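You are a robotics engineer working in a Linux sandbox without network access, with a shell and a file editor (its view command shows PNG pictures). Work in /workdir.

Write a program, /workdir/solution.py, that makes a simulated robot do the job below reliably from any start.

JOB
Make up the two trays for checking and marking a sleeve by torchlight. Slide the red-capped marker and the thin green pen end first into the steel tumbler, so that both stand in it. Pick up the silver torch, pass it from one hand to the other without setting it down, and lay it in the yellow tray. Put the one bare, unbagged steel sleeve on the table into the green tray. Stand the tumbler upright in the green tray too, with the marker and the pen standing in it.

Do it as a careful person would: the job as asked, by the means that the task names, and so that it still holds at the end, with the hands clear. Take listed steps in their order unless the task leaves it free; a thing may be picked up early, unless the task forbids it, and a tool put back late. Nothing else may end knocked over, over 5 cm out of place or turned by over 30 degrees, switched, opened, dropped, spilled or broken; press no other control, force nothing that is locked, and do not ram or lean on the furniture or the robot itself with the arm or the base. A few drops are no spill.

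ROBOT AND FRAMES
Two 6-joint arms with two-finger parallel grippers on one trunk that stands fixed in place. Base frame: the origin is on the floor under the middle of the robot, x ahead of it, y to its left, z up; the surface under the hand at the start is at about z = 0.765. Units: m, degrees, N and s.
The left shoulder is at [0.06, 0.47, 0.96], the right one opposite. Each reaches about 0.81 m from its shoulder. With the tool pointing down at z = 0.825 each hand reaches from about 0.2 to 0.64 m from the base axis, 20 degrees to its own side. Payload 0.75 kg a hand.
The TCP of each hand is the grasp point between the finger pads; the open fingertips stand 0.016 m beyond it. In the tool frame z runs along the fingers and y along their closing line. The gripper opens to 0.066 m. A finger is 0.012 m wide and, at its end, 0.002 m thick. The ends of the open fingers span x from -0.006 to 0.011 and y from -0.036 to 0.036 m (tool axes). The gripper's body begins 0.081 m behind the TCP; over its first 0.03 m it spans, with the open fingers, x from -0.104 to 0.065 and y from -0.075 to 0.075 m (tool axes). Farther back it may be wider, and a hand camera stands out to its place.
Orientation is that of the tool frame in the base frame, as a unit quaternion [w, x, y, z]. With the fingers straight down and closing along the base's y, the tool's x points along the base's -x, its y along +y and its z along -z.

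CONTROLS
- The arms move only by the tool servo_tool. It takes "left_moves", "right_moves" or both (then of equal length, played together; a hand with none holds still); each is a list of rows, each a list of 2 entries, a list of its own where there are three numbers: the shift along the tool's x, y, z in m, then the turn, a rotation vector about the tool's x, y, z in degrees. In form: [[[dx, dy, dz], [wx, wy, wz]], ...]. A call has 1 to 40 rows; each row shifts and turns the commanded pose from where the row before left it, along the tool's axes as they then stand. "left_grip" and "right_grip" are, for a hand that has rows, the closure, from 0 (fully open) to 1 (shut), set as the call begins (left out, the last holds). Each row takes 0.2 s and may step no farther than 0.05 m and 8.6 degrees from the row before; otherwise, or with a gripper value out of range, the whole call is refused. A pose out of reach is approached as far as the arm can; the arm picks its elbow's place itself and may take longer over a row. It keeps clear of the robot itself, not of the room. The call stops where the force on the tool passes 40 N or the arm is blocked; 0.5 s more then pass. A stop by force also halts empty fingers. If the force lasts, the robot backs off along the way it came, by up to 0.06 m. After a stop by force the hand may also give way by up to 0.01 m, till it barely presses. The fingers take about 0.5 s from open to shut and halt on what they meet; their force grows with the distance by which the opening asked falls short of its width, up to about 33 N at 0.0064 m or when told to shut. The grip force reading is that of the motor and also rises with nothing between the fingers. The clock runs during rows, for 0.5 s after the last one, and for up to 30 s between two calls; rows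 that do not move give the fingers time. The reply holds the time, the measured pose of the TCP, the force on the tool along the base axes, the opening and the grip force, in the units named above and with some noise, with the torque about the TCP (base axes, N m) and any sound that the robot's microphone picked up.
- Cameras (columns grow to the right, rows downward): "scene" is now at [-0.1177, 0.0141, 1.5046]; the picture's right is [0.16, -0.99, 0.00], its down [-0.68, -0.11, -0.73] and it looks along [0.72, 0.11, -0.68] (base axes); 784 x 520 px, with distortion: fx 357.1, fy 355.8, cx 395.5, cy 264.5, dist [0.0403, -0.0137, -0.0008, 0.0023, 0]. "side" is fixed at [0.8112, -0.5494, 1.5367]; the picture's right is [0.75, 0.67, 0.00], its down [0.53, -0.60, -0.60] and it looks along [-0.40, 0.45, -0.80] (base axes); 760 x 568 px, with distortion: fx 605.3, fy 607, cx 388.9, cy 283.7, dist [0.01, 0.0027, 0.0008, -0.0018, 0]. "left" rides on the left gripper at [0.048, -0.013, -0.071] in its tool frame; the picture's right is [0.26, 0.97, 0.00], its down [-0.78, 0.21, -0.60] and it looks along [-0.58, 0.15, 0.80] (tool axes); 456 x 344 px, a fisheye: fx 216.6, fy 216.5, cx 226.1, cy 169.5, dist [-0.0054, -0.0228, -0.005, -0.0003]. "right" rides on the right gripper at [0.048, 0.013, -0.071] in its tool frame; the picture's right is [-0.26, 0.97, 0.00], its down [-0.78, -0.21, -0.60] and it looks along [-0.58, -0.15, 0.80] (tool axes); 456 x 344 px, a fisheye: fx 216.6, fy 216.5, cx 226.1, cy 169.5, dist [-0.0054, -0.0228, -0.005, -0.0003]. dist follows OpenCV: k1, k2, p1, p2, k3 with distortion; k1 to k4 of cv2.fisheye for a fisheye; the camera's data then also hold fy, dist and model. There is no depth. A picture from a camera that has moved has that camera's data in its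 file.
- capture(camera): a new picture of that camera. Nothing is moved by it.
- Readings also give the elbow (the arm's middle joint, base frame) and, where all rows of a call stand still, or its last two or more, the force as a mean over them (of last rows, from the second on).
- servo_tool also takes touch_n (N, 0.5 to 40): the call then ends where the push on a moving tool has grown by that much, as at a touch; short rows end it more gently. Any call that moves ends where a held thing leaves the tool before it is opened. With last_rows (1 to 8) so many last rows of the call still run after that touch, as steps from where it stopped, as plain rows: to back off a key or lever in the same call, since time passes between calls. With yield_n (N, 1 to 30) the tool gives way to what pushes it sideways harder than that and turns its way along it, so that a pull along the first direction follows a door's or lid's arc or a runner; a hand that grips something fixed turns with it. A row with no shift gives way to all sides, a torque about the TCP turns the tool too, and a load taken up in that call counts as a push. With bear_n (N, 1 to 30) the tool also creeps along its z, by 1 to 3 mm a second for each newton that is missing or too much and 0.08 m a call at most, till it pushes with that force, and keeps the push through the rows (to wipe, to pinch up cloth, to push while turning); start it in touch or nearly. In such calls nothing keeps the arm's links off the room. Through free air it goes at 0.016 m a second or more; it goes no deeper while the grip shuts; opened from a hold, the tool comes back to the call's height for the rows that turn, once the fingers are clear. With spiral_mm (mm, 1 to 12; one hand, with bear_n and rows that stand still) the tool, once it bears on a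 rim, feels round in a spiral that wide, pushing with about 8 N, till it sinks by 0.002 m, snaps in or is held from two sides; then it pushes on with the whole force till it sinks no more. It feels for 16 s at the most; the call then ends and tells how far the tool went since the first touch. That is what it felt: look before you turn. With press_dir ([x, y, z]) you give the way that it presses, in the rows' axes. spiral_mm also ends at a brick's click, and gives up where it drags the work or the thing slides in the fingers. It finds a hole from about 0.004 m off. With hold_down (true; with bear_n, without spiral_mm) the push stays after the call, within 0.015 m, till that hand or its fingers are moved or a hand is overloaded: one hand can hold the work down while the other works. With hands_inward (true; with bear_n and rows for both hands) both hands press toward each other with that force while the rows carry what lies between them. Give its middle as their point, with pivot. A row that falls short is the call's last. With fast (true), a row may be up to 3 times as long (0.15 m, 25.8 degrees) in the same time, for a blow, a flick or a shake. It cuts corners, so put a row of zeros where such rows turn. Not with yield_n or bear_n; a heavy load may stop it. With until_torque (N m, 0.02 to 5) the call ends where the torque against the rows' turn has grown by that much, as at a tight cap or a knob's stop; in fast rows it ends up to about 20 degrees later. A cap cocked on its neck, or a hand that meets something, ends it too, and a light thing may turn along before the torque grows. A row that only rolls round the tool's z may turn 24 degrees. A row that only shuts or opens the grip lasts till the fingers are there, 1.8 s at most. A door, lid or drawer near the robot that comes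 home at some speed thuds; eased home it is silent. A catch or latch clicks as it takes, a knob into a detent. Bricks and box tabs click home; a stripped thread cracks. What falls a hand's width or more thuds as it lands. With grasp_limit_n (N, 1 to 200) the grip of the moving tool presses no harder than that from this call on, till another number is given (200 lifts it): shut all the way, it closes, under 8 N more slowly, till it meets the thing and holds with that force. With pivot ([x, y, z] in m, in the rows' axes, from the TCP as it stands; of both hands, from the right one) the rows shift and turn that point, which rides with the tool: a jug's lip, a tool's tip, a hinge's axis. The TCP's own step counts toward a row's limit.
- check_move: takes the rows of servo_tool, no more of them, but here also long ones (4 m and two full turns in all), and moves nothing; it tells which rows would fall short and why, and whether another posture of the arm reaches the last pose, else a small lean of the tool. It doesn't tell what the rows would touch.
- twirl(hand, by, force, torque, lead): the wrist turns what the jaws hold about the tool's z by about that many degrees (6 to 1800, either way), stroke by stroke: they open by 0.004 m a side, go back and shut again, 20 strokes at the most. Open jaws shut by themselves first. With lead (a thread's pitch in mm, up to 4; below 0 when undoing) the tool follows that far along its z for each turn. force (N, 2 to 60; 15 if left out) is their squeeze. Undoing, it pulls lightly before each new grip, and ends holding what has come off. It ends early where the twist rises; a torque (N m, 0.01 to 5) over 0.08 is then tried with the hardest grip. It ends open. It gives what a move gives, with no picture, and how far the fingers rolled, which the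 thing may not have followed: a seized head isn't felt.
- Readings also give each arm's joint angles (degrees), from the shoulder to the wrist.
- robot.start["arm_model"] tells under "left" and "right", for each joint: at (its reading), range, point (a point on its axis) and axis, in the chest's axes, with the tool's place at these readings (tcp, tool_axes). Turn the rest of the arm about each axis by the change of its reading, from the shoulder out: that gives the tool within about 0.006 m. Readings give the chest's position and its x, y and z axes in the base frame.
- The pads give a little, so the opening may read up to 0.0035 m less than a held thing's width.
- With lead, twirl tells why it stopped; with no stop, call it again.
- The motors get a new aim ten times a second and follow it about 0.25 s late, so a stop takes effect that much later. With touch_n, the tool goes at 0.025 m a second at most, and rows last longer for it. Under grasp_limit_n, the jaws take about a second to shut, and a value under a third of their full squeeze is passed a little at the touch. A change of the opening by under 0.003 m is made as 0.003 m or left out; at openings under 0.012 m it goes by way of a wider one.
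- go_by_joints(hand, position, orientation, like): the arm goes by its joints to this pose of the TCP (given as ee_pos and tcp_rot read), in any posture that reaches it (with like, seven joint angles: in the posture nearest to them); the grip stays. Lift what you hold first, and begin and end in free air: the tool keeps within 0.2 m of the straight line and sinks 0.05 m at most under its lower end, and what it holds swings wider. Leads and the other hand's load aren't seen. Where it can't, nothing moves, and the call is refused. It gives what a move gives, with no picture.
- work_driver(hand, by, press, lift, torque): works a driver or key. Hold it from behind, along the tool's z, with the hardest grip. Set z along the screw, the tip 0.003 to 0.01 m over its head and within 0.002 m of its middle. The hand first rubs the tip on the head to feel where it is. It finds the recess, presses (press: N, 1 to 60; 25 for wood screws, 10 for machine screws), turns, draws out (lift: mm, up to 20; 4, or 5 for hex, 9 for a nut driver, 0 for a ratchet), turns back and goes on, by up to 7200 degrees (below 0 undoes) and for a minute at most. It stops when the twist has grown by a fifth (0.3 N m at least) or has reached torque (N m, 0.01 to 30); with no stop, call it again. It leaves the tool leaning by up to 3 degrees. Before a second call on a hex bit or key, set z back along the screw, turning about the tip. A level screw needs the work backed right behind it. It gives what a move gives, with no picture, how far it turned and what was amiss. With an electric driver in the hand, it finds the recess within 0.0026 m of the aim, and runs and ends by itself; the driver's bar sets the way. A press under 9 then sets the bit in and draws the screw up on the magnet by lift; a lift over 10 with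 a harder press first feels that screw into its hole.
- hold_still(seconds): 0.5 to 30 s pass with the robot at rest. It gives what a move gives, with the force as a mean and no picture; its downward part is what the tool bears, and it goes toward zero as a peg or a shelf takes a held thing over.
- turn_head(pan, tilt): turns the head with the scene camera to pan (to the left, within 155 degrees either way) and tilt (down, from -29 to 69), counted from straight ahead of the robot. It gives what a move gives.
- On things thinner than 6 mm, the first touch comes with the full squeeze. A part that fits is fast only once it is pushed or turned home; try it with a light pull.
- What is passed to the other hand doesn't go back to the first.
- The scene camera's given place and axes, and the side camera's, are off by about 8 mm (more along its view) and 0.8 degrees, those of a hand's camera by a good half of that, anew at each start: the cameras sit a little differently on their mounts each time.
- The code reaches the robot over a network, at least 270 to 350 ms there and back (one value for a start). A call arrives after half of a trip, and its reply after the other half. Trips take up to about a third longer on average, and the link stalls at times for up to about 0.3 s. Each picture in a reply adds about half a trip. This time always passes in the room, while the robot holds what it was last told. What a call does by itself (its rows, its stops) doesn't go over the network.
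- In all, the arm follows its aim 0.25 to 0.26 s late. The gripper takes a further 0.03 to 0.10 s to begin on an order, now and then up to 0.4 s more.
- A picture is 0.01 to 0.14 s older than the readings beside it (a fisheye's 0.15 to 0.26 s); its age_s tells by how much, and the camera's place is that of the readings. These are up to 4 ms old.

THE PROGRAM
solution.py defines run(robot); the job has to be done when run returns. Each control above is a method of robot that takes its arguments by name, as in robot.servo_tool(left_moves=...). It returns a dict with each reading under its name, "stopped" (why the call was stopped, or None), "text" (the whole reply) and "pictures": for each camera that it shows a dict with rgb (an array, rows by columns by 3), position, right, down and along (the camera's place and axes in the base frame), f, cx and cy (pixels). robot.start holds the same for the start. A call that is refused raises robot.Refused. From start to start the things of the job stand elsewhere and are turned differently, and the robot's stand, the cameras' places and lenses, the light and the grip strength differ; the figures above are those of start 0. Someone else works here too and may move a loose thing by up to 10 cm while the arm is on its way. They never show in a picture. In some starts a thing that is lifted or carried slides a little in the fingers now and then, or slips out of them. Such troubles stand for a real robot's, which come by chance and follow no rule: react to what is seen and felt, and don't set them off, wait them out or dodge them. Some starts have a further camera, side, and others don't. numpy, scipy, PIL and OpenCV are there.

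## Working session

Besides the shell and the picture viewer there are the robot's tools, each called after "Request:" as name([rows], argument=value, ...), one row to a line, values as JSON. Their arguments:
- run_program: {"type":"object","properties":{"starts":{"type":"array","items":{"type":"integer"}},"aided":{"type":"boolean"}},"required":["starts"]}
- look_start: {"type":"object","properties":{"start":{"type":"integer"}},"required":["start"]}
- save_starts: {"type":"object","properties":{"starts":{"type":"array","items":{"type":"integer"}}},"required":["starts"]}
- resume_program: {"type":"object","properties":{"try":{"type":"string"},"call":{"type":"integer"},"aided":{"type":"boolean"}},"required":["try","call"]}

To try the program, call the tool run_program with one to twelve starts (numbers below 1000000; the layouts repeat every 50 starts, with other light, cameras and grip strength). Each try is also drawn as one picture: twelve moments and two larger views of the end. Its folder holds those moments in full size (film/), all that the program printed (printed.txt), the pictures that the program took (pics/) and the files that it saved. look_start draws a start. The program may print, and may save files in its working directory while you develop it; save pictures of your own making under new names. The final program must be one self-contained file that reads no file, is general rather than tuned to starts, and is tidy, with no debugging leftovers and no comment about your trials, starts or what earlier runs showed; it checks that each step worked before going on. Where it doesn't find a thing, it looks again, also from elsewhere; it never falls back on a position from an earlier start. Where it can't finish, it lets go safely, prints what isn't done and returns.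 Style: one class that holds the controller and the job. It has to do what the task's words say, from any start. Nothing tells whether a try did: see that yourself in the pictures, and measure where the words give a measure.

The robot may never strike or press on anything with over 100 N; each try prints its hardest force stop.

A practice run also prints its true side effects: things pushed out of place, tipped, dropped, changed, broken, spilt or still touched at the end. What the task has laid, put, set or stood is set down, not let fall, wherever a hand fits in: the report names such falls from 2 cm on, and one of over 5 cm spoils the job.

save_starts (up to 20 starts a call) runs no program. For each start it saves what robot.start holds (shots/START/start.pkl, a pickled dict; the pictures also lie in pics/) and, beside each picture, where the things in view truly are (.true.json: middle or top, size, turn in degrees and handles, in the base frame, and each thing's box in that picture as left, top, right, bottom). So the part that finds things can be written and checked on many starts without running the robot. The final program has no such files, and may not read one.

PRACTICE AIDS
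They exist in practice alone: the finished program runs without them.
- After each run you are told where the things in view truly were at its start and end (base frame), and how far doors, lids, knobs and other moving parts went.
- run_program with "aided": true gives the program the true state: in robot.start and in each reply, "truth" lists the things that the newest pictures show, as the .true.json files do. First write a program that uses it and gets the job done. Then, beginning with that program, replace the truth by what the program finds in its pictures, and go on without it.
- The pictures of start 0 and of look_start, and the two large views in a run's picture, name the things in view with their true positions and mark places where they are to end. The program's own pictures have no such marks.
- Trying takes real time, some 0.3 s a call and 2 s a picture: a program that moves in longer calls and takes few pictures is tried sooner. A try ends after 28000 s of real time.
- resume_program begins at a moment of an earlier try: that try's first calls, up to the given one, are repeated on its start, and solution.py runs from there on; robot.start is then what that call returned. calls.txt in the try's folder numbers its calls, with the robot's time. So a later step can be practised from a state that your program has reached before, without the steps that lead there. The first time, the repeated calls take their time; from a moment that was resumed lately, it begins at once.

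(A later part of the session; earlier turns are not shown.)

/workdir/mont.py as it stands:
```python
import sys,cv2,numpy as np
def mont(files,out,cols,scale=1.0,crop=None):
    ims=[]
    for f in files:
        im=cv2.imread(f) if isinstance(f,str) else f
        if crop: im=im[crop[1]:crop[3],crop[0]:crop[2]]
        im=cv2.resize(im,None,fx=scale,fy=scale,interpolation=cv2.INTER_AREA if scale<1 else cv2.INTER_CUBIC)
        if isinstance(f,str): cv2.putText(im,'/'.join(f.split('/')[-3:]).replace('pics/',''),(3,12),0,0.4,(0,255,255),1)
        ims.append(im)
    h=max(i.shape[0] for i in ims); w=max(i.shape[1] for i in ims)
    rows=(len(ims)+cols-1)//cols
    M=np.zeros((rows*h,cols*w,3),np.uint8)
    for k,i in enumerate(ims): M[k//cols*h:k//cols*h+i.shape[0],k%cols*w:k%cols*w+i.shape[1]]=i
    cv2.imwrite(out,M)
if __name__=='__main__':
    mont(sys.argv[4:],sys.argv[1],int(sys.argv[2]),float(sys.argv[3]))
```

View /workdir/v/a.png

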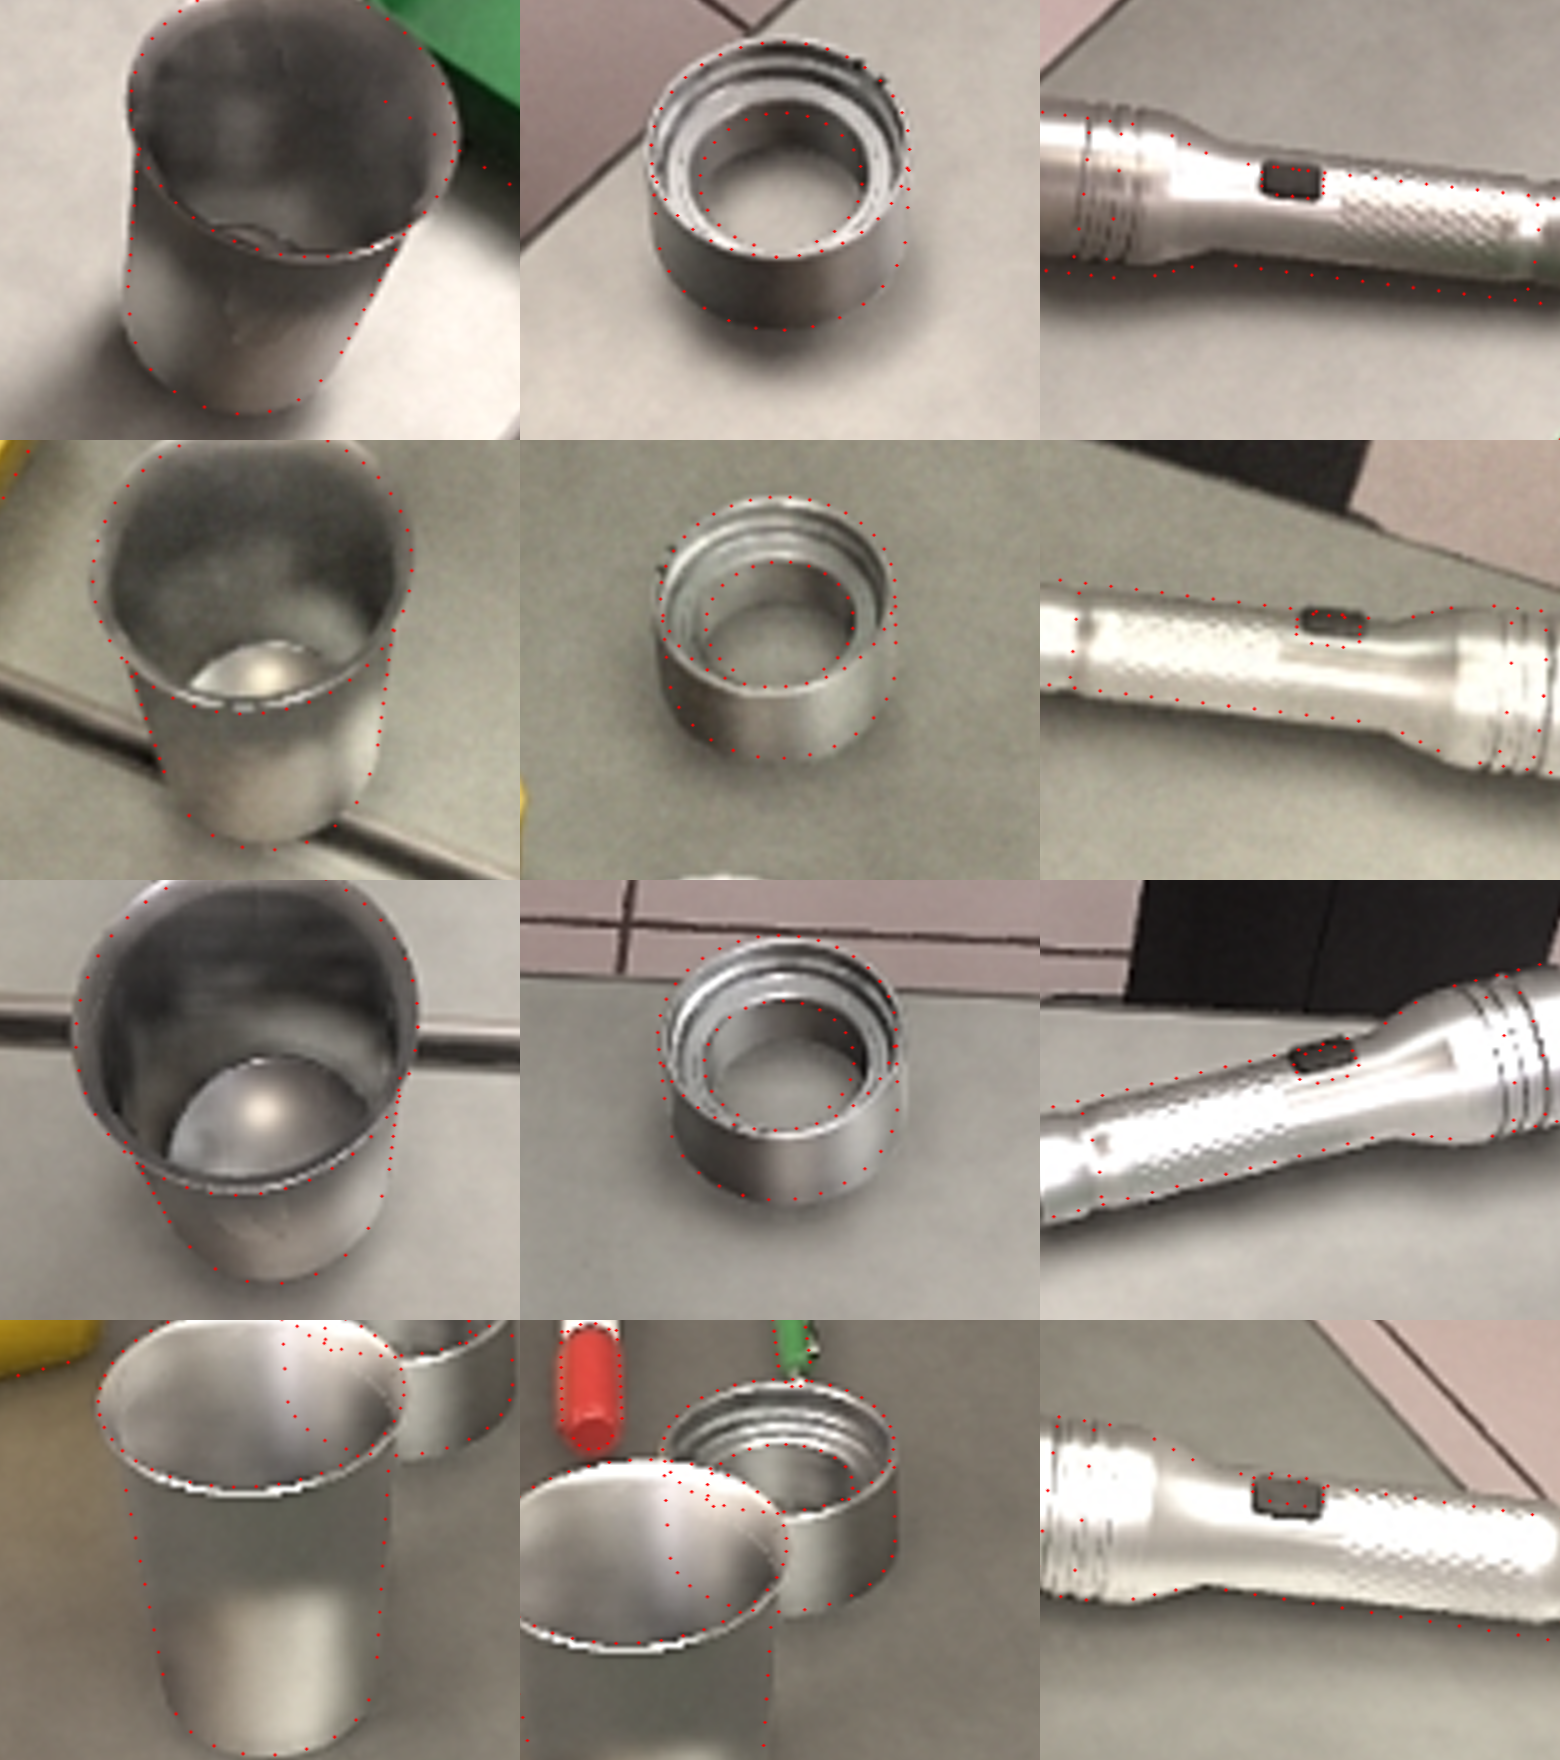

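```bash
cd /workdir; ls; cat src/a_base.py; cat src/b_shapes.py
```

```text
ev0.py
fit0.py
geo.py
mont.py
pics
runs
shots
solution.py
src
start0
t.py
tab.py
tab2.py
v
x1.py
x2.py
x3.py
"""Make up the two trays: pens into the tumbler, torch into the yellow tray,
sleeve and tumbler into the green tray.

The head camera finds the things, the hand cameras measure them from close by,
and one Kalman filter keeps their places together with the errors of the head
and of both hands. Every grasp is chosen from many by reach and clearance.
"""
import itertools
from types import SimpleNamespace as Record

import cv2
import numpy as np
from scipy.spatial.transform import Rotation

TABLE = 0.765
UP = np.array([0.0, 0.0, 1.0])
DEG = np.pi / 180
HANDS = ("left", "right")


# ---------------------------------------------------------------- geometry

def unit(v):
    return v / (np.linalg.norm(v, axis=-1, keepdims=True) + 1e-12)


def vec(x, y, z):
    """Vectors from three parts that are broadcast against each other."""
    return np.stack(np.broadcast_arrays(x, y, z), -1).astype(float)


def turn(rotvec):
    """Rotation matrices of rotation vectors."""
    rotvec = np.asarray(rotvec, float)
    return Rotation.from_rotvec(rotvec.reshape(-1, 3)).as_matrix().reshape(rotvec.shape + (3,))


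def turn_of(axes):
    """Rotation vectors of rotation matrices."""
    return Rotation.from_matrix(axes).as_rotvec()


def about_x(angle):
    return turn(vec(angle, 0, 0))


def about_y(angle):
    return turn(vec(0, angle, 0))


def about_z(angle):
    return turn(vec(0, 0, angle))


def pose(point, axes):
    """Homogeneous 4 x 4 poses."""
    point, axes = np.asarray(point, float), np.asarray(axes, float)
    out = np.zeros(np.broadcast_shapes(point.shape[:-1], axes.shape[:-2]) + (4, 4))
    out[..., :3, :3], out[..., :3, 3], out[..., 3, 3] = axes, point, 1
    return out


def inverse(poses):
    back = np.swapaxes(poses[..., :3, :3], -1, -2)
    return pose(-(back @ poses[..., :3, 3:])[..., 0], back)


def carry(poses, points):
    """Points (n, 3), given in the frame of each pose, in the outer frame."""
    return points @ np.swapaxes(poses[..., :3, :3], -1, -2) + poses[..., None, :3, 3]


def shifted(poses, by):
    return pose(poses[..., :3, 3] + by, poses[..., :3, :3])


def grid(*ranges):
    """All combinations of the values, one array for each range."""
    return [part.ravel() for part in np.meshgrid(*ranges, indexing="ij")]


# ------------------------------------------------------------------ shapes
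# Round things have their axis along their own z. Lying ones have their origin
# in the middle, standing ones under their foot. Tints name colour channels.

STEEL, GREEN, YELLOW, RED, DARK = range(5)
TRAY_RIM, TRAY_FOOT, TRAY_HEIGHT, TRAY_FLOOR = (0.095, 0.060), (0.091, 0.056), 0.035, 0.002
TORCH = ((-0.083, 0.0148), (-0.063, 0.0145), (0.024, 0.0142), (0.044, 0.0215), (0.082, 0.022))
SLEEVE = ((0.0, 0.033), (0.035, 0.033))
TUMBLER = ((0.004, 0.027), (0.080, 0.033), (0.097, 0.037))


def edges(points, along, face_a, face_b, outward, crease, tint):
    """Edge marks between two faces. A crease shows when either face does, any
    other edge only where it is the outline. The tint lies on the inner side."""
    parts = np.broadcast_arrays(points, along, face_a, face_b, outward)
    return np.hstack(parts + type(parts)([np.tile([crease, tint], (len(points), 1))]))


def ring(z, radius, count, kind, facing=1, tint=STEEL, slope=0.0):
    """A circle: an 'end' or 'rim' of the body, a 'band' on it, or a 'bore' in it."""
    angle = (np.arange(count) + 0.5) * 2 * np.pi / count
    radial, along = vec(np.cos(angle), np.sin(angle), 0), vec(-np.sin(angle), np.cos(angle), 0)
    wall, face = radial - slope * UP, facing * UP
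    if kind == "band":
        return edges(radius * radial + z * UP, along, wall, wall, face, 1, tint)
    if kind == "bore":
        return edges(radius * radial + z * UP, along, -wall, -wall, radial, 1, tint)
    return edges(radius * radial + z * UP, along, wall, face, radial + face, kind == "rim", tint)


def line(start, end, count, face, outward, tint):
    points = np.linspace(start, end, count + 2)[1:-1]
    return edges(points, unit(np.subtract(end, start)), face, face, outward, 1, tint)


def flank(start, end, count, tint=STEEL):
    """Outline marks on both sides of a round body, between two (z, radius)."""
    slope = (end[1] - start[1]) / (end[0] - start[0])
    return [(z, radius, slope, side, tint)
            for z, radius in np.linspace(start, end, count + 2)[1:-1] for side in (-1, 1)]


def spots(start, end, count, tint, sign=1):
    """Points that show a tint (sign 1) or do not (sign -1)."""
    return [(*point, tint, sign) for point in np.linspace(start, end, count)]


def shape(fixed, flanks=(), tinted=(), lie=None, period=360):
    """lie: height of the origin and pitch of the axis, for a thing that lies."""
    rest = np.eye(4) if lie is None else pose(lie[0] * UP, about_y(np.pi / 2 - lie[1]))
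    return Record(fixed=np.vstack(fixed), flanks=np.reshape(flanks, (-1, 5)),
                  spots=np.reshape(tinted, (-1, 5)), rest=rest, period=period)


def tray_shape(tint):
    fixed, tinted = [], []
    for axis, sign in itertools.product((0, 1), (-1, 1)):
        out, run = sign * np.eye(3)[axis], np.eye(3)[1 - axis]
        wall = out - UP * (TRAY_RIM[axis] - TRAY_FOOT[axis]) / TRAY_HEIGHT
        for half, z, face in ((TRAY_RIM, TRAY_HEIGHT, UP), (TRAY_FOOT, 0.0, -UP)):
            steps = np.linspace(-1, 1, (12, 20)[axis])[:, None] * (half[1 - axis] - 0.014)
            fixed.append(edges(half[axis] * out + steps * run + z * UP, run, wall, face, out + face, 0, tint))
        for gap, present in ((-0.012, 1), (0.012, -1)):
            middle, reach = (TRAY_RIM[axis] + gap) * out + TRAY_HEIGHT * UP, (TRAY_RIM[1 - axis] - 0.015) * run
            tinted += spots(middle - reach, middle + reach, 5 + 2 * axis, tint, present)
    return shape(fixed, tinted=tinted, period=180)


def switch_edges():
    corners = vec(-0.0162, [-0.005, 0.005, 0.005, -0.005], [-0.003, -0.003, 0.014, 0.014])
    return [line(a, b, 3, (-1, 0, 0), (a + b) / 2 - corners.mean(0), DARK)
            for a, b in zip(corners, np.roll(corners, 1, 0))]


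SHAPES = {
    "green tray": tray_shape(GREEN),
    "yellow tray": tray_shape(YELLOW),
    "marker": shape(
        [ring(-0.0675, 0.007, 12, "end", -1, RED), ring(-0.0595, 0.008, 12, "band", 1, RED),
         ring(0.0205, 0.009, 12, "band", -1, RED), ring(0.0672, 0.006, 12, "end", 1, RED)],
        flank((-0.058, 0.0085), (0.019, 0.0085), 9) + flank((0.02, 0.009), (0.066, 0.009), 7, RED),
        spots((0, 0, 0.027), (0, 0, 0.061), 8, RED) + spots((0, 0, -0.0645), (0, 0, -0.0625), 3, RED)
        + spots((0, 0, -0.045), (0, 0, 0.008), 4, RED, -1), lie=(0.009, 0.0)),
    "pen": shape(
        [ring(-0.061, 0.0035, 8, "end", -1, GREEN), ring(0.020, 0.005, 10, "band", 1, GREEN),
         ring(0.053, 0.0045, 10, "band", 1, DARK), ring(-0.0125, 0.005, 8, "band", 1, GREEN),
         ring(-0.0105, 0.005, 8, "band", -1, GREEN)],
        flank((-0.06, 0.005), (0.02, 0.005), 11, GREEN) + flank((0.02, 0.005), (0.053, 0.005), 5, DARK),
        spots((0, 0, -0.057), (0, 0, 0.016), 10, GREEN) + spots((0, 0, 0.026), (0, 0, 0.048), 4, DARK)
        + spots((0, 0.014, -0.05), (0, 0.014, 0.05), 3, GREEN, -1)
        + spots((0, -0.014, -0.05), (0, -0.014, 0.05), 3, GREEN, -1), lie=(0.005, 0.0)),
    "torch": shape(
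        [ring(-0.083, 0.013, 14, "end", -1), ring(-0.063, 0.0145, 10, "band"), ring(0.054, 0.0215, 10, "band"),
         ring(0.063, 0.022, 14, "band"), ring(0.082, 0.022, 18, "rim")] + switch_edges(),
        flank(TORCH[0], TORCH[2], 14) + flank(TORCH[2], TORCH[3], 3) + flank(TORCH[3], TORCH[4], 5),
        spots((-0.0162, 0, 0.002), (-0.0162, 0, 0.009), 3, DARK)
        + spots((0, 0, -0.07), (0, 0, 0.07), 7, STEEL), lie=(0.0187, 3 * DEG)),
    "sleeve": shape(
        [ring(0.035, 0.033, 36, "rim"), ring(0.0, 0.033, 28, "end", -1),
         ring(0.020, 0.021, 24, "bore", slope=0.6)],
        flank(*SLEEVE, 3), spots((-0.026, 0, 0.03), (0.026, 0, 0.03), 2, STEEL), period=0),
    "tumbler": shape(
        [ring(0.097, 0.037, 44, "rim"), ring(0.002, 0.026, 20, "end", -1, slope=0.11)],
        flank(*TUMBLER[:2], 9), spots((0, 0, 0.03), (0, 0, 0.09), 3, STEEL), period=0),
}


def outline(form, eye):
    """A shape's edge marks as seen from eye (m, 3), all in the shape's frame:
    points, unit steps outward across the edge, visibility and tints."""
    fixed, eye = form.fixed, eye[:, None]
    points = np.broadcast_to(fixed[:, :3], (len(eye), len(fixed), 3))
    rays = unit(points - eye)
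    face_a, face_b = ((rays * fixed[:, k:k + 3]).sum(-1) < 0 for k in (6, 9))
    shown = np.where(fixed[:, 15] > 0, face_a | face_b, face_a ^ face_b)
    across = np.cross(rays, fixed[:, 3:6])
    shown &= (across ** 2).sum(-1) > 0.1
    across *= np.sign((across * fixed[:, 12:15]).sum(-1, keepdims=True))

    z, radius, slope, side, tint = form.flanks.T
    cosine = (radius + slope * (eye[..., 2] - z)) / (np.hypot(eye[..., 0], eye[..., 1]) + 1e-9)
    angle = np.arctan2(eye[..., 1], eye[..., 0]) + side * np.arccos(np.clip(cosine, -1, 1))
    cos, sin = np.cos(angle), np.sin(angle)
    return (np.concatenate([points, vec(radius * cos, radius * sin, z)], 1),
            unit(np.concatenate([across, vec(cos, sin, -slope)], 1)),
            np.concatenate([shown, abs(cosine) < 0.8], 1), np.r_[fixed[:, 16], tint].astype(int))


def resting(name, x, y, yaw, level=TABLE):
    """Poses of a thing that rests on a surface at that level."""
    return pose(vec(x, y, level), about_z(yaw)) @ SHAPES[name].rest
```

```bash
cd /workdir; cat src/c_vision.py; cat ev0.py; cat geo.py; cat x2.py
```

```text
# ------------------------------------------------------------------ vision

def camera_pose(picture):
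    return pose(picture["position"], np.array([picture["right"], picture["down"], picture["along"]]).T)


def pixels(lens, points):
    """Pixel places of points in the camera's frame; far outside if it cannot see them."""
    x, y, z = np.moveaxis(points, -1, 0)
    k = lens["dist"]
    if lens["model"] == "fisheye":
        aside = np.hypot(x, y) + 1e-12
        angle = np.minimum(np.arctan2(aside, z), 1.4)
        a2 = angle * angle
        scale = angle * (1 + a2 * (k[0] + a2 * (k[1] + a2 * (k[2] + a2 * k[3])))) / aside
        x, y = x * scale, y * scale
    else:
        z = np.maximum(z, 0.55 * np.hypot(x, y))
        x, y = x / z, y / z
        r2 = x * x + y * y
        scale = 1 + r2 * (k[0] + r2 * (k[1] + r2 * k[4]))
        x, y = (x * scale + 2 * k[2] * x * y + k[3] * (r2 + 2 * x * x),
                y * scale + k[2] * (r2 + 2 * y * y) + 2 * k[3] * x * y)
    return np.stack([lens["f"] * x + lens["cx"], lens["fy"] * y + lens["cy"]], -1).astype(np.float32)


def sample(image, places):
    """Interpolated values at pixel places (m, n, 2); zero outside the picture."""
    return cv2.remap(image, places, None, cv2.INTER_LINEAR)


def analyse(picture):
    """A view: the picture with its tint channels and edge directions."""
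    rgb = cv2.GaussianBlur(picture["rgb"].astype(np.float32), (0, 0), 0.7)
    grey = (rgb.max(2) > 70) & (rgb.max(2) < 235) & (rgb.min(2) > 0.6 * rgb.max(2))
    cast = np.median(rgb[grey] / rgb[grey].mean(1, keepdims=True), 0) if grey.any() else np.ones(3)
    rgb = rgb / cast.astype(np.float32)
    (r, g, b), top = np.moveaxis(rgb, -1, 0), rgb.max(2) + 10
    around = cv2.dilate(cv2.medianBlur(picture["rgb"].max(2), 21), np.ones((21, 21), np.uint8)) + 10.0
    tints = np.clip([(g - np.maximum(r, b)) / top / 0.24 - 0.2,
                     (np.minimum(r, g) - b) / top / 0.4 - 0.4,
                     (r - g - np.maximum(g - b, 0)) / top / 0.32 - 0.3,
                     (0.68 - top / around) / 0.25], 0, 1).astype(np.float32)
    tone = np.sqrt(rgb + 10)
    gx, gy = (cv2.Sobel(tone, cv2.CV_32F, dx, 1 - dx, scale=1 / 8) for dx in (1, 0))
    xx, yy, xy = (gx * gx).mean(2), (gy * gy).mean(2), (gx * gy).mean(2)
    floor = max(0.10, 2.5 * float(np.sqrt(np.percentile((xx + yy)[grey], 35)))) if grey.any() else 0.1
    field = np.dstack([xx - yy, 2 * xy]) / (xx + yy + floor ** 2)[..., None]
    rows, columns = np.indices(top.shape)
    free = np.zeros(top.shape, np.float32)
    free[3:-3, 3:-3] = 1
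    if picture["model"] == "fisheye":
        free[np.hypot(columns - picture["cx"], rows - picture["cy"]) > 1.0 * picture["f"]] = 0
    return Record(lens=picture, tone=tone, tints=tints, field=field, floor=floor, free=free, blurred={},
                  pose=camera_pose(picture))


def hide(view, points, margin=4):
    """Leave out the part of the view that the convex hull of these points covers."""
    mixed = (points[:, None] + (points[None] - points[:, None]) * np.reshape([0, 0.25, 0.5], (3, 1, 1, 1)))
    local = carry(inverse(view.pose), mixed.reshape(-1, 3))
    local = local[unit(local)[:, 2] > 0.1]
    if len(local) > 2:
        hull = cv2.convexHull(pixels(view.lens, local).round().astype(np.int32))
        cv2.fillConvexPoly(view.free, hull, 0)
        cv2.polylines(view.free, [hull], True, 0, 2 * margin)


def layers(view, blur):
    """Edge directions and tints, spread by that many pixels."""
    if blur not in view.blurred:
        field, tints = view.field, np.dstack(view.tints)
        if blur:
            field = cv2.GaussianBlur(field, (0, 0), blur) * (1 + 0.15 * blur)
            tints = np.minimum(cv2.GaussianBlur(tints, (0, 0), blur) * (1 + 0.3 * blur), 1)
        view.blurred[blur] = np.dstack([field, view.free]), tints
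    return view.blurred[blur]


def agreement(view, form, poses, blur=0):
    """How well the view shows the shape at each pose (1 at best), and what part of it is in view."""
    if len(poses) > 1500:
        parts = [agreement(view, form, poses[k:k + 1500], blur) for k in range(0, len(poses), 1500)]
        return tuple(np.concatenate(part) for part in zip(*parts))
    field, tints = layers(view, blur)
    local = inverse(view.pose) @ poses
    points, across, shown, _ = outline(form, inverse(local)[:, :3, 3])
    places = pixels(view.lens, carry(local, points))
    du, dv = np.moveaxis(unit(pixels(view.lens, carry(local, points + 0.001 * across)) - places), -1, 0)
    found = sample(field, places)
    weight = shown * found[..., 2]
    total = (weight * (found[..., 0] * (du * du - dv * dv) + found[..., 1] * 2 * du * dv)).sum(1)
    share = weight.sum(1) / np.maximum(shown.sum(1), 1)
    score = total / np.maximum(weight.sum(1), 0.5 * shown.sum(1) + 1)
    if len(form.spots):
        places = pixels(view.lens, carry(local, form.spots[:, :3]))
        found, weight = sample(tints, places), sample(view.free, places)
        tint, sign = form.spots[:, 3].astype(int), form.spots[:, 4]
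        value = np.where(tint == STEEL, found[..., :3].max(-1), found[:, np.arange(len(tint)), tint - 1])
        wanted = (sign > 0) & (tint != STEEL)
        missing = (weight * np.where(wanted, 1 - value, value)).sum(1)
        score = score - 0.6 * missing / np.maximum(weight.sum(1), 1)
    return score, share


def pixel_size(view, point):
    return np.linalg.norm(point - view.pose[:3, 3]) / view.lens["f"]


def climb(view, form, start, moves, step):
    """Better a pose by ever smaller steps. moves: rows of a shift and a turn about the
    pose's origin, in the base frame, each worth about one metre at the outline."""
    size = pixel_size(view, start[:3, 3])
    mixes = np.array(grid(*[(0, -1, 1)] * len(moves))).T @ moves
    while True:
        blur = int(np.clip(step / size / 1.5, 0, 4))
        for _ in range(3):
            poses = pose(start[:3, 3] + step * mixes[:, :3], turn(step * mixes[:, 3:]) @ start[:3, :3])
            score, share = agreement(view, form, poses, blur)
            best = score.argmax()
            start = poses[best]
            if best == 0:
                break
        if step < 0.8 * size:
            return Record(pose=start, score=score[best], share=share[best])
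        step /= 2


def table_moves(form, lift=False):
    moves = np.diag([1, 1, 1, 0, 0, 15.0])
    return moves[[0, 1] + [2] * lift + [5] * (form.period > 0)]


def search(view, form, poses, step, count=6):
    """The best fits, the best first, among poses on a grid of that step."""
    size = pixel_size(view, poses[:, :3, 3].mean(0))
    score, _ = agreement(view, form, poses, int(np.clip(round(step / size / 2), 1, 4)))
    fits = []
    while len(fits) < count and score.max() > -1:
        best = poses[score.argmax()]
        fits.append(climb(view, form, best, table_moves(form), step / 2))
        near = np.linalg.norm(poses[:, :3, 3] - best[:3, 3], axis=1) < 2.5 * step
        score[near & (poses[:, :3, 2] @ best[:3, 2] > 0.8)] = -1
    return sorted(fits, key=lambda fit: -fit.score)


def measure_edges(view, form, at, reach):
    """Look for each edge mark of the shape at that pose, up to reach pixels aside. Gives the
    marks (shape's frame), where they are seen and the way across (camera's frame), and weights."""
    local = inverse(view.pose) @ at
    points, across, shown, tint = outline(form, inverse(local)[None, :3, 3])
    points, across, tint = points[shown], across[shown] @ local[:3, :3].T, tint[shown[0]]
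    seen = carry(local, points)
    size = np.linalg.norm(seen, axis=1) / view.lens["f"]
    steps = np.arange(-reach - 2, reach + 2.1, 0.5)
    places = pixels(view.lens, seen[:, None] + (size[:, None] * steps)[..., None] * across[:, None])
    tone, steps = sample(view.tone, places), steps[4:-4]
    strength = np.linalg.norm(tone[:, 5:-3] - tone[:, 3:-5], axis=-1) / np.sqrt(3)
    colour = sample(layers(view, 0)[1], places)[np.arange(len(tint)), :, tint - 1]
    strength *= np.where(tint[:, None] == STEEL, 1, np.clip(2 * (colour[:, :-8] - colour[:, 8:]), 0, 1))
    peak = (strength * np.exp(-0.7 * (steps / reach) ** 2)).argmax(1)
    inner = np.clip(peak, 1, len(steps) - 2)
    before, top, after = (strength[np.arange(len(peak)), inner + k] for k in (-1, 0, 1))
    offset = steps[inner] + 0.5 * np.clip((after - before) / np.maximum(2 * (2 * top - before - after), 1e-6), -1, 1)
    good = (peak == inner) & (top > 1.5 * view.floor) & (sample(view.free, places).min(1) > 0.9)
    weight = np.where(tint == STEEL, 0.6, 1.0) / size
    return points[good], (seen + (offset * size)[:, None] * across)[good], across[good], weight[good]


import sys,time,json,pickle
exec(open('src/a_base.py').read()+open('src/b_shapes.py').read()+open('src/c_vision.py').read())
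NAMES={'marker pen':'marker','pen':'pen','torch':'torch','bare steel sleeve':'sleeve','steel tumbler':'tumbler','green bore-ok tray':'green tray','yellow sample tray':'yellow tray'}
def truth_of(L):
    return {NAMES[t['name']]:resting(NAMES[t['name']],*t['centre'][:2],t['yaw']*DEG) for t in L if t['name'] in NAMES and 'centre' in t}
def start_truth(s):
    T={}
    for c in('scene','left','right','side'): T.update(truth_of(json.load(open(f'shots/{s}/pics/000_{c}.true.json'))['things']))
    return T
def draw(view,things,sc=2,im=None,col=(0,0,255)):
    if im is None:
        im=cv2.resize(view.lens['rgb'][...,::-1],None,fx=sc,fy=sc,interpolation=cv2.INTER_CUBIC)
        m=cv2.resize(view.free,None,fx=sc,fy=sc,interpolation=cv2.INTER_NEAREST)==0; im[m,0]=im[m,0]//2+60
    for n,at in things.items():
        local=inverse(view.pose)@at; P,A,S,t=outline(SHAPES[n] if isinstance(n,str) else n,inverse(local)[None,:3,3])
        for u in pixels(view.lens,carry(local,P[S])): cv2.circle(im,tuple((((u+.5)*sc-.5)*8).round().astype(int).tolist()),8,col,-1,cv2.LINE_AA,3)
    return im
if __name__=='__main__':
    from mont import mont
    ims=[]
    for s in (1,21,31,10):
        st=pickle.load(open(f'shots/{s}/start.pkl','rb')); v=analyse(st['pictures']['side']); T=start_truth(s); F={}
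        for n,at in T.items():
            t0=time.time(); x,y=grid(np.arange(-.03,.031,.004),np.arange(-.03,.031,.004))
            f=search(v,SHAPES[n],shifted(at,vec(x,y,0)),.004,3); F[n]=f[0].pose
            print(s,n,np.round((f[0].pose-at)[:2,3]*1000),[round(float(g.score),2) for g in f],round(time.time()-t0,2))
        print(v.floor)
        im=draw(v,F,5)
        for n in('tumbler','sleeve','torch'):
            u=pixels(v.lens,carry(inverse(v.pose),F[n][None,:3,3]+[0,0,.05*(n=='tumbler')]))[0]*5
            ims.append(cv2.getRectSubPix(im,(520,440),(float(u[0]),float(u[1]))))
    mont(ims,'v/a.png',3)
import numpy as np, cv2, pickle, json
from scipy.spatial.transform import Rotation as Rot
TABLE=0.765
def unit(v):
    v=np.asarray(v,float); return v/np.linalg.norm(v,axis=-1,keepdims=True)
def rotv(v): return Rot.from_rotvec(v).as_matrix()
def rz(a): return rotv([0,0,a])
def ry(a): return rotv([0,a,0])
def rx(a): return rotv([a,0,0])
def q2m(q): return Rot.from_quat([q[1],q[2],q[3],q[0]]).as_matrix()
def m2q(R):
    q=Rot.from_matrix(R).as_quat(); return [float(q[3]),float(q[0]),float(q[1]),float(q[2])]
SH={'left':np.array([.06,.47,.96]),'right':np.array([.06,-.47,.96])}
SG={'left':-1,'right':1}
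L1,A1,L2,L3=0.3059,np.arctan2(.06,.3),0.3,0.1997
LO=np.radians([-175,-104,2,-175,-105,-175]); HI=np.radians([175,70,178,175,126,175])
def fk(h,q):
    s=SG[h]; R=rz(s*q[0]); e=SH[h]+R@ry(q[1]+A1)@[0,0,L1]
    R=R@ry(q[1]+q[2]); w=e+R@[0,0,L2]
    R=R@rz(s*q[3])@ry(q[4])@rz(s*q[5])
    return w+R[:,2]*L3,R
def ik(h,p,R,flip=False):
    s=SG[h]; w=p-R[:,2]*L3-SH[h]; d=np.linalg.norm(w)
    if d>L1+L2-1e-4 or d<.1: return None
    az=np.arctan2(w[1],w[0]); t=np.arctan2(np.hypot(w[0],w[1]),w[2])
    a=t-np.arccos((L1**2+d*d-L2**2)/(2*L1*d)); b=t+np.arccos((L2**2+d*d-L1**2)/(2*L2*d))
    M=(rz(az)@ry(b)).T@R
    q5=np.arccos(np.clip(M[2,2],-1,1)); q4=np.arctan2(M[1,2],M[0,2]); q6=np.arctan2(M[2,1],-M[2,0])
    if flip: q5=-q5; q4=q4-np.pi*np.sign(q4); q6=q6-np.pi*np.sign(q6)
    return np.array([s*az,a-A1,b-a+A1,s*q4,q5,s*q6])
def q7(q): 
    d=np.degrees(q); return [float(x) for x in [d[0],d[1],0,d[2],d[3],d[4],d[5]]]
def q6(a): return np.radians([a[0],a[1],a[3],a[4],a[5],a[6]])
DOWN=np.diag([-1.,1,-1])
def camR(c): return np.array([c['right'],c['down'],c['along']],float).T
def project(c,P,R=None,t=None):
    R=camR(c) if R is None else R; t=np.asarray(c['position']) if t is None else t
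    X=(np.asarray(P,float)-t)@R; k=c['dist']
    if c['model']=='fisheye':
        r=np.hypot(X[...,0],X[...,1])+1e-12; th=np.arctan2(r,X[...,2]); t2=th*th
        s=th*(1+t2*(k[0]+t2*(k[1]+t2*(k[2]+t2*k[3]))))/r
        x,y=X[...,0]*s,X[...,1]*s
    else:
        x,y=X[...,0]/X[...,2],X[...,1]/X[...,2]; r2=x*x+y*y; g=1+r2*(k[0]+r2*(k[1]+r2*k[4]))
        x,y=x*g+2*k[2]*x*y+k[3]*(r2+2*x*x),y*g+k[2]*(r2+2*y*y)+2*k[3]*x*y
    return np.stack([c['f']*x+c['cx'],c['fy']*y+c['cy']],-1)
LAG_UP=np.radians([-.13,.35,-.05,-.15,-.15,-.2]); LAG_DN=np.radians([.13,2.3,.7,.18,.3,.2])
class M:
    def __init__(s,robot):
        s.robot=robot; s.r=robot.start; s.lag={h:np.zeros(6) for h in SH}; s.log=[('start',robot.start)]; s.out=open('out.txt','w')
    def pose(s,h): return np.array(s.r[h+'_ee_pos']),q2m(s.r[h+'_tcp_rot'])
    def q(s,h):
        a=q6(s.r[h+'_joint angles']); c=[ik(h,*s.pose(h),f) for f in(0,1)]; c=[x for x in c if x is not None]
        b=min(c,key=lambda x:abs(x-a).max()) if c else a
        return b if abs(b-a).max()<.01 else a
    def play(s,h,Q,grip=None,**kw):
        q=s.q(h); lag=s.lag[h].copy(); p,R=fk(h,q-lag); rows=[]
        for n in Q:
            d=n-q; k=np.clip(abs(d)/np.radians(.08),0,1); lag+=k*(np.where(d>0,LAG_UP,LAG_DN)-lag); q=n
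            p2,R2=fk(h,q-lag); rows.append([(R.T@(p2-p)).tolist(),Rot.from_matrix(R.T@R2).as_rotvec(degrees=True).tolist()]); p,R=p2,R2
        s.lag[h]=lag
        if grip is not None: kw[h+'_grip']=grip
        for i in range(0,len(rows),40):
            s.r=s.robot.servo_tool(**{h+'_moves':rows[i:i+40]},**kw)
            if s.r['stopped']: print('STOP',s.r['stopped'],file=s.out); break
    def joint(s,h,qt):
        q=s.q(h); u=np.linspace(0,1,41); F=[fk(h,q+(qt-q)*a) for a in u]
        n=max(max(np.linalg.norm(a[0]-b[0])/.025,Rot.from_matrix(a[1].T@b[1]).magnitude()/np.radians(5.5)) for a,b in zip(F,F[1:]))*40
        n=int(np.ceil(max(n,1))); s.play(h,[q+(qt-q)*a for a in np.arange(1,n+1)/n]); s.rep(h,*fk(h,qt),'joint')
    def line(s,h,p,R,step=.015,**kw):
        p0,R0=s.pose(h); w=Rot.from_matrix(R0.T@R).as_rotvec(); n=int(np.ceil(max(np.linalg.norm(p-p0)/step,np.linalg.norm(w)/.09,1)))
        s.play(h,[ik(h,p0+(p-p0)*a,R0@rotv(w*a)) for a in np.arange(1,n+1)/n],**kw); s.rep(h,p,R,'line')
    def rep(s,h,p,R,tag):
        p0,R0=s.pose(h); print(tag,h,np.round(p,3),'err',np.round((p0-p)*1000,1),np.round(Rot.from_matrix(R.T@R0).as_rotvec(degrees=True),1),'F',s.r[h+'_contact_force'],'w',s.r[h+'_grip_width'],s.r[h+'_grasp_force'],file=s.out)
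    def grip(s,h,w,**kw):
        s.r=s.robot.servo_tool(**{h+'_moves':[[[0,0,0],[0,0,0]]],h+'_grip':1-w/.066},**kw)
    def cap(s,n):
        s.log.append(('cap',dict(s.r,**{k:v for k,v in s.robot.capture(camera=n).items() if k in('pictures','truth')})))
    def end(s): pickle.dump(s.log,open('log.pkl','wb')); s.out.close()
def nat(h,p,th=0,psi=0):
    az=np.arctan2(*(np.array(p)-SH[h])[1::-1]); return rz(az)@ry(-np.radians(th))@DOWN@rz(np.radians(psi))
```

```bash
cd /workdir; python3 mont.py v/a.png 2 2 shots/3/pics/000_left.png shots/3/pics/000_right.png shots/12/pics/000_left.png shots/25/pics/000_right.png; ls runs/005_start6/pics | head -50
```

```text
000_left.json
000_left.png
000_right.json
000_right.png
000_scene.json
000_scene.png
000_side.json
000_side.png
005_scene.json
005_scene.png
010_scene.json
010_scene.png
013_scene.json
013_scene.png
015_scene.json
015_scene.png
016_right.json
016_right.png
018_right.json
018_right.png
022_scene.json
022_scene.png
028_right.json
028_right.png
032_right.json
032_right.png
035_right.json
035_right.png
039_right.json
039_right.png
044_right.json
044_right.png
048_right.json
048_right.png
051_right.json
051_right.png
055_right.json
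055_right.png
060_right.json
060_right.png
064_right.json
064_right.png
067_right.json
067_right.png
071_right.json
071_right.png
```

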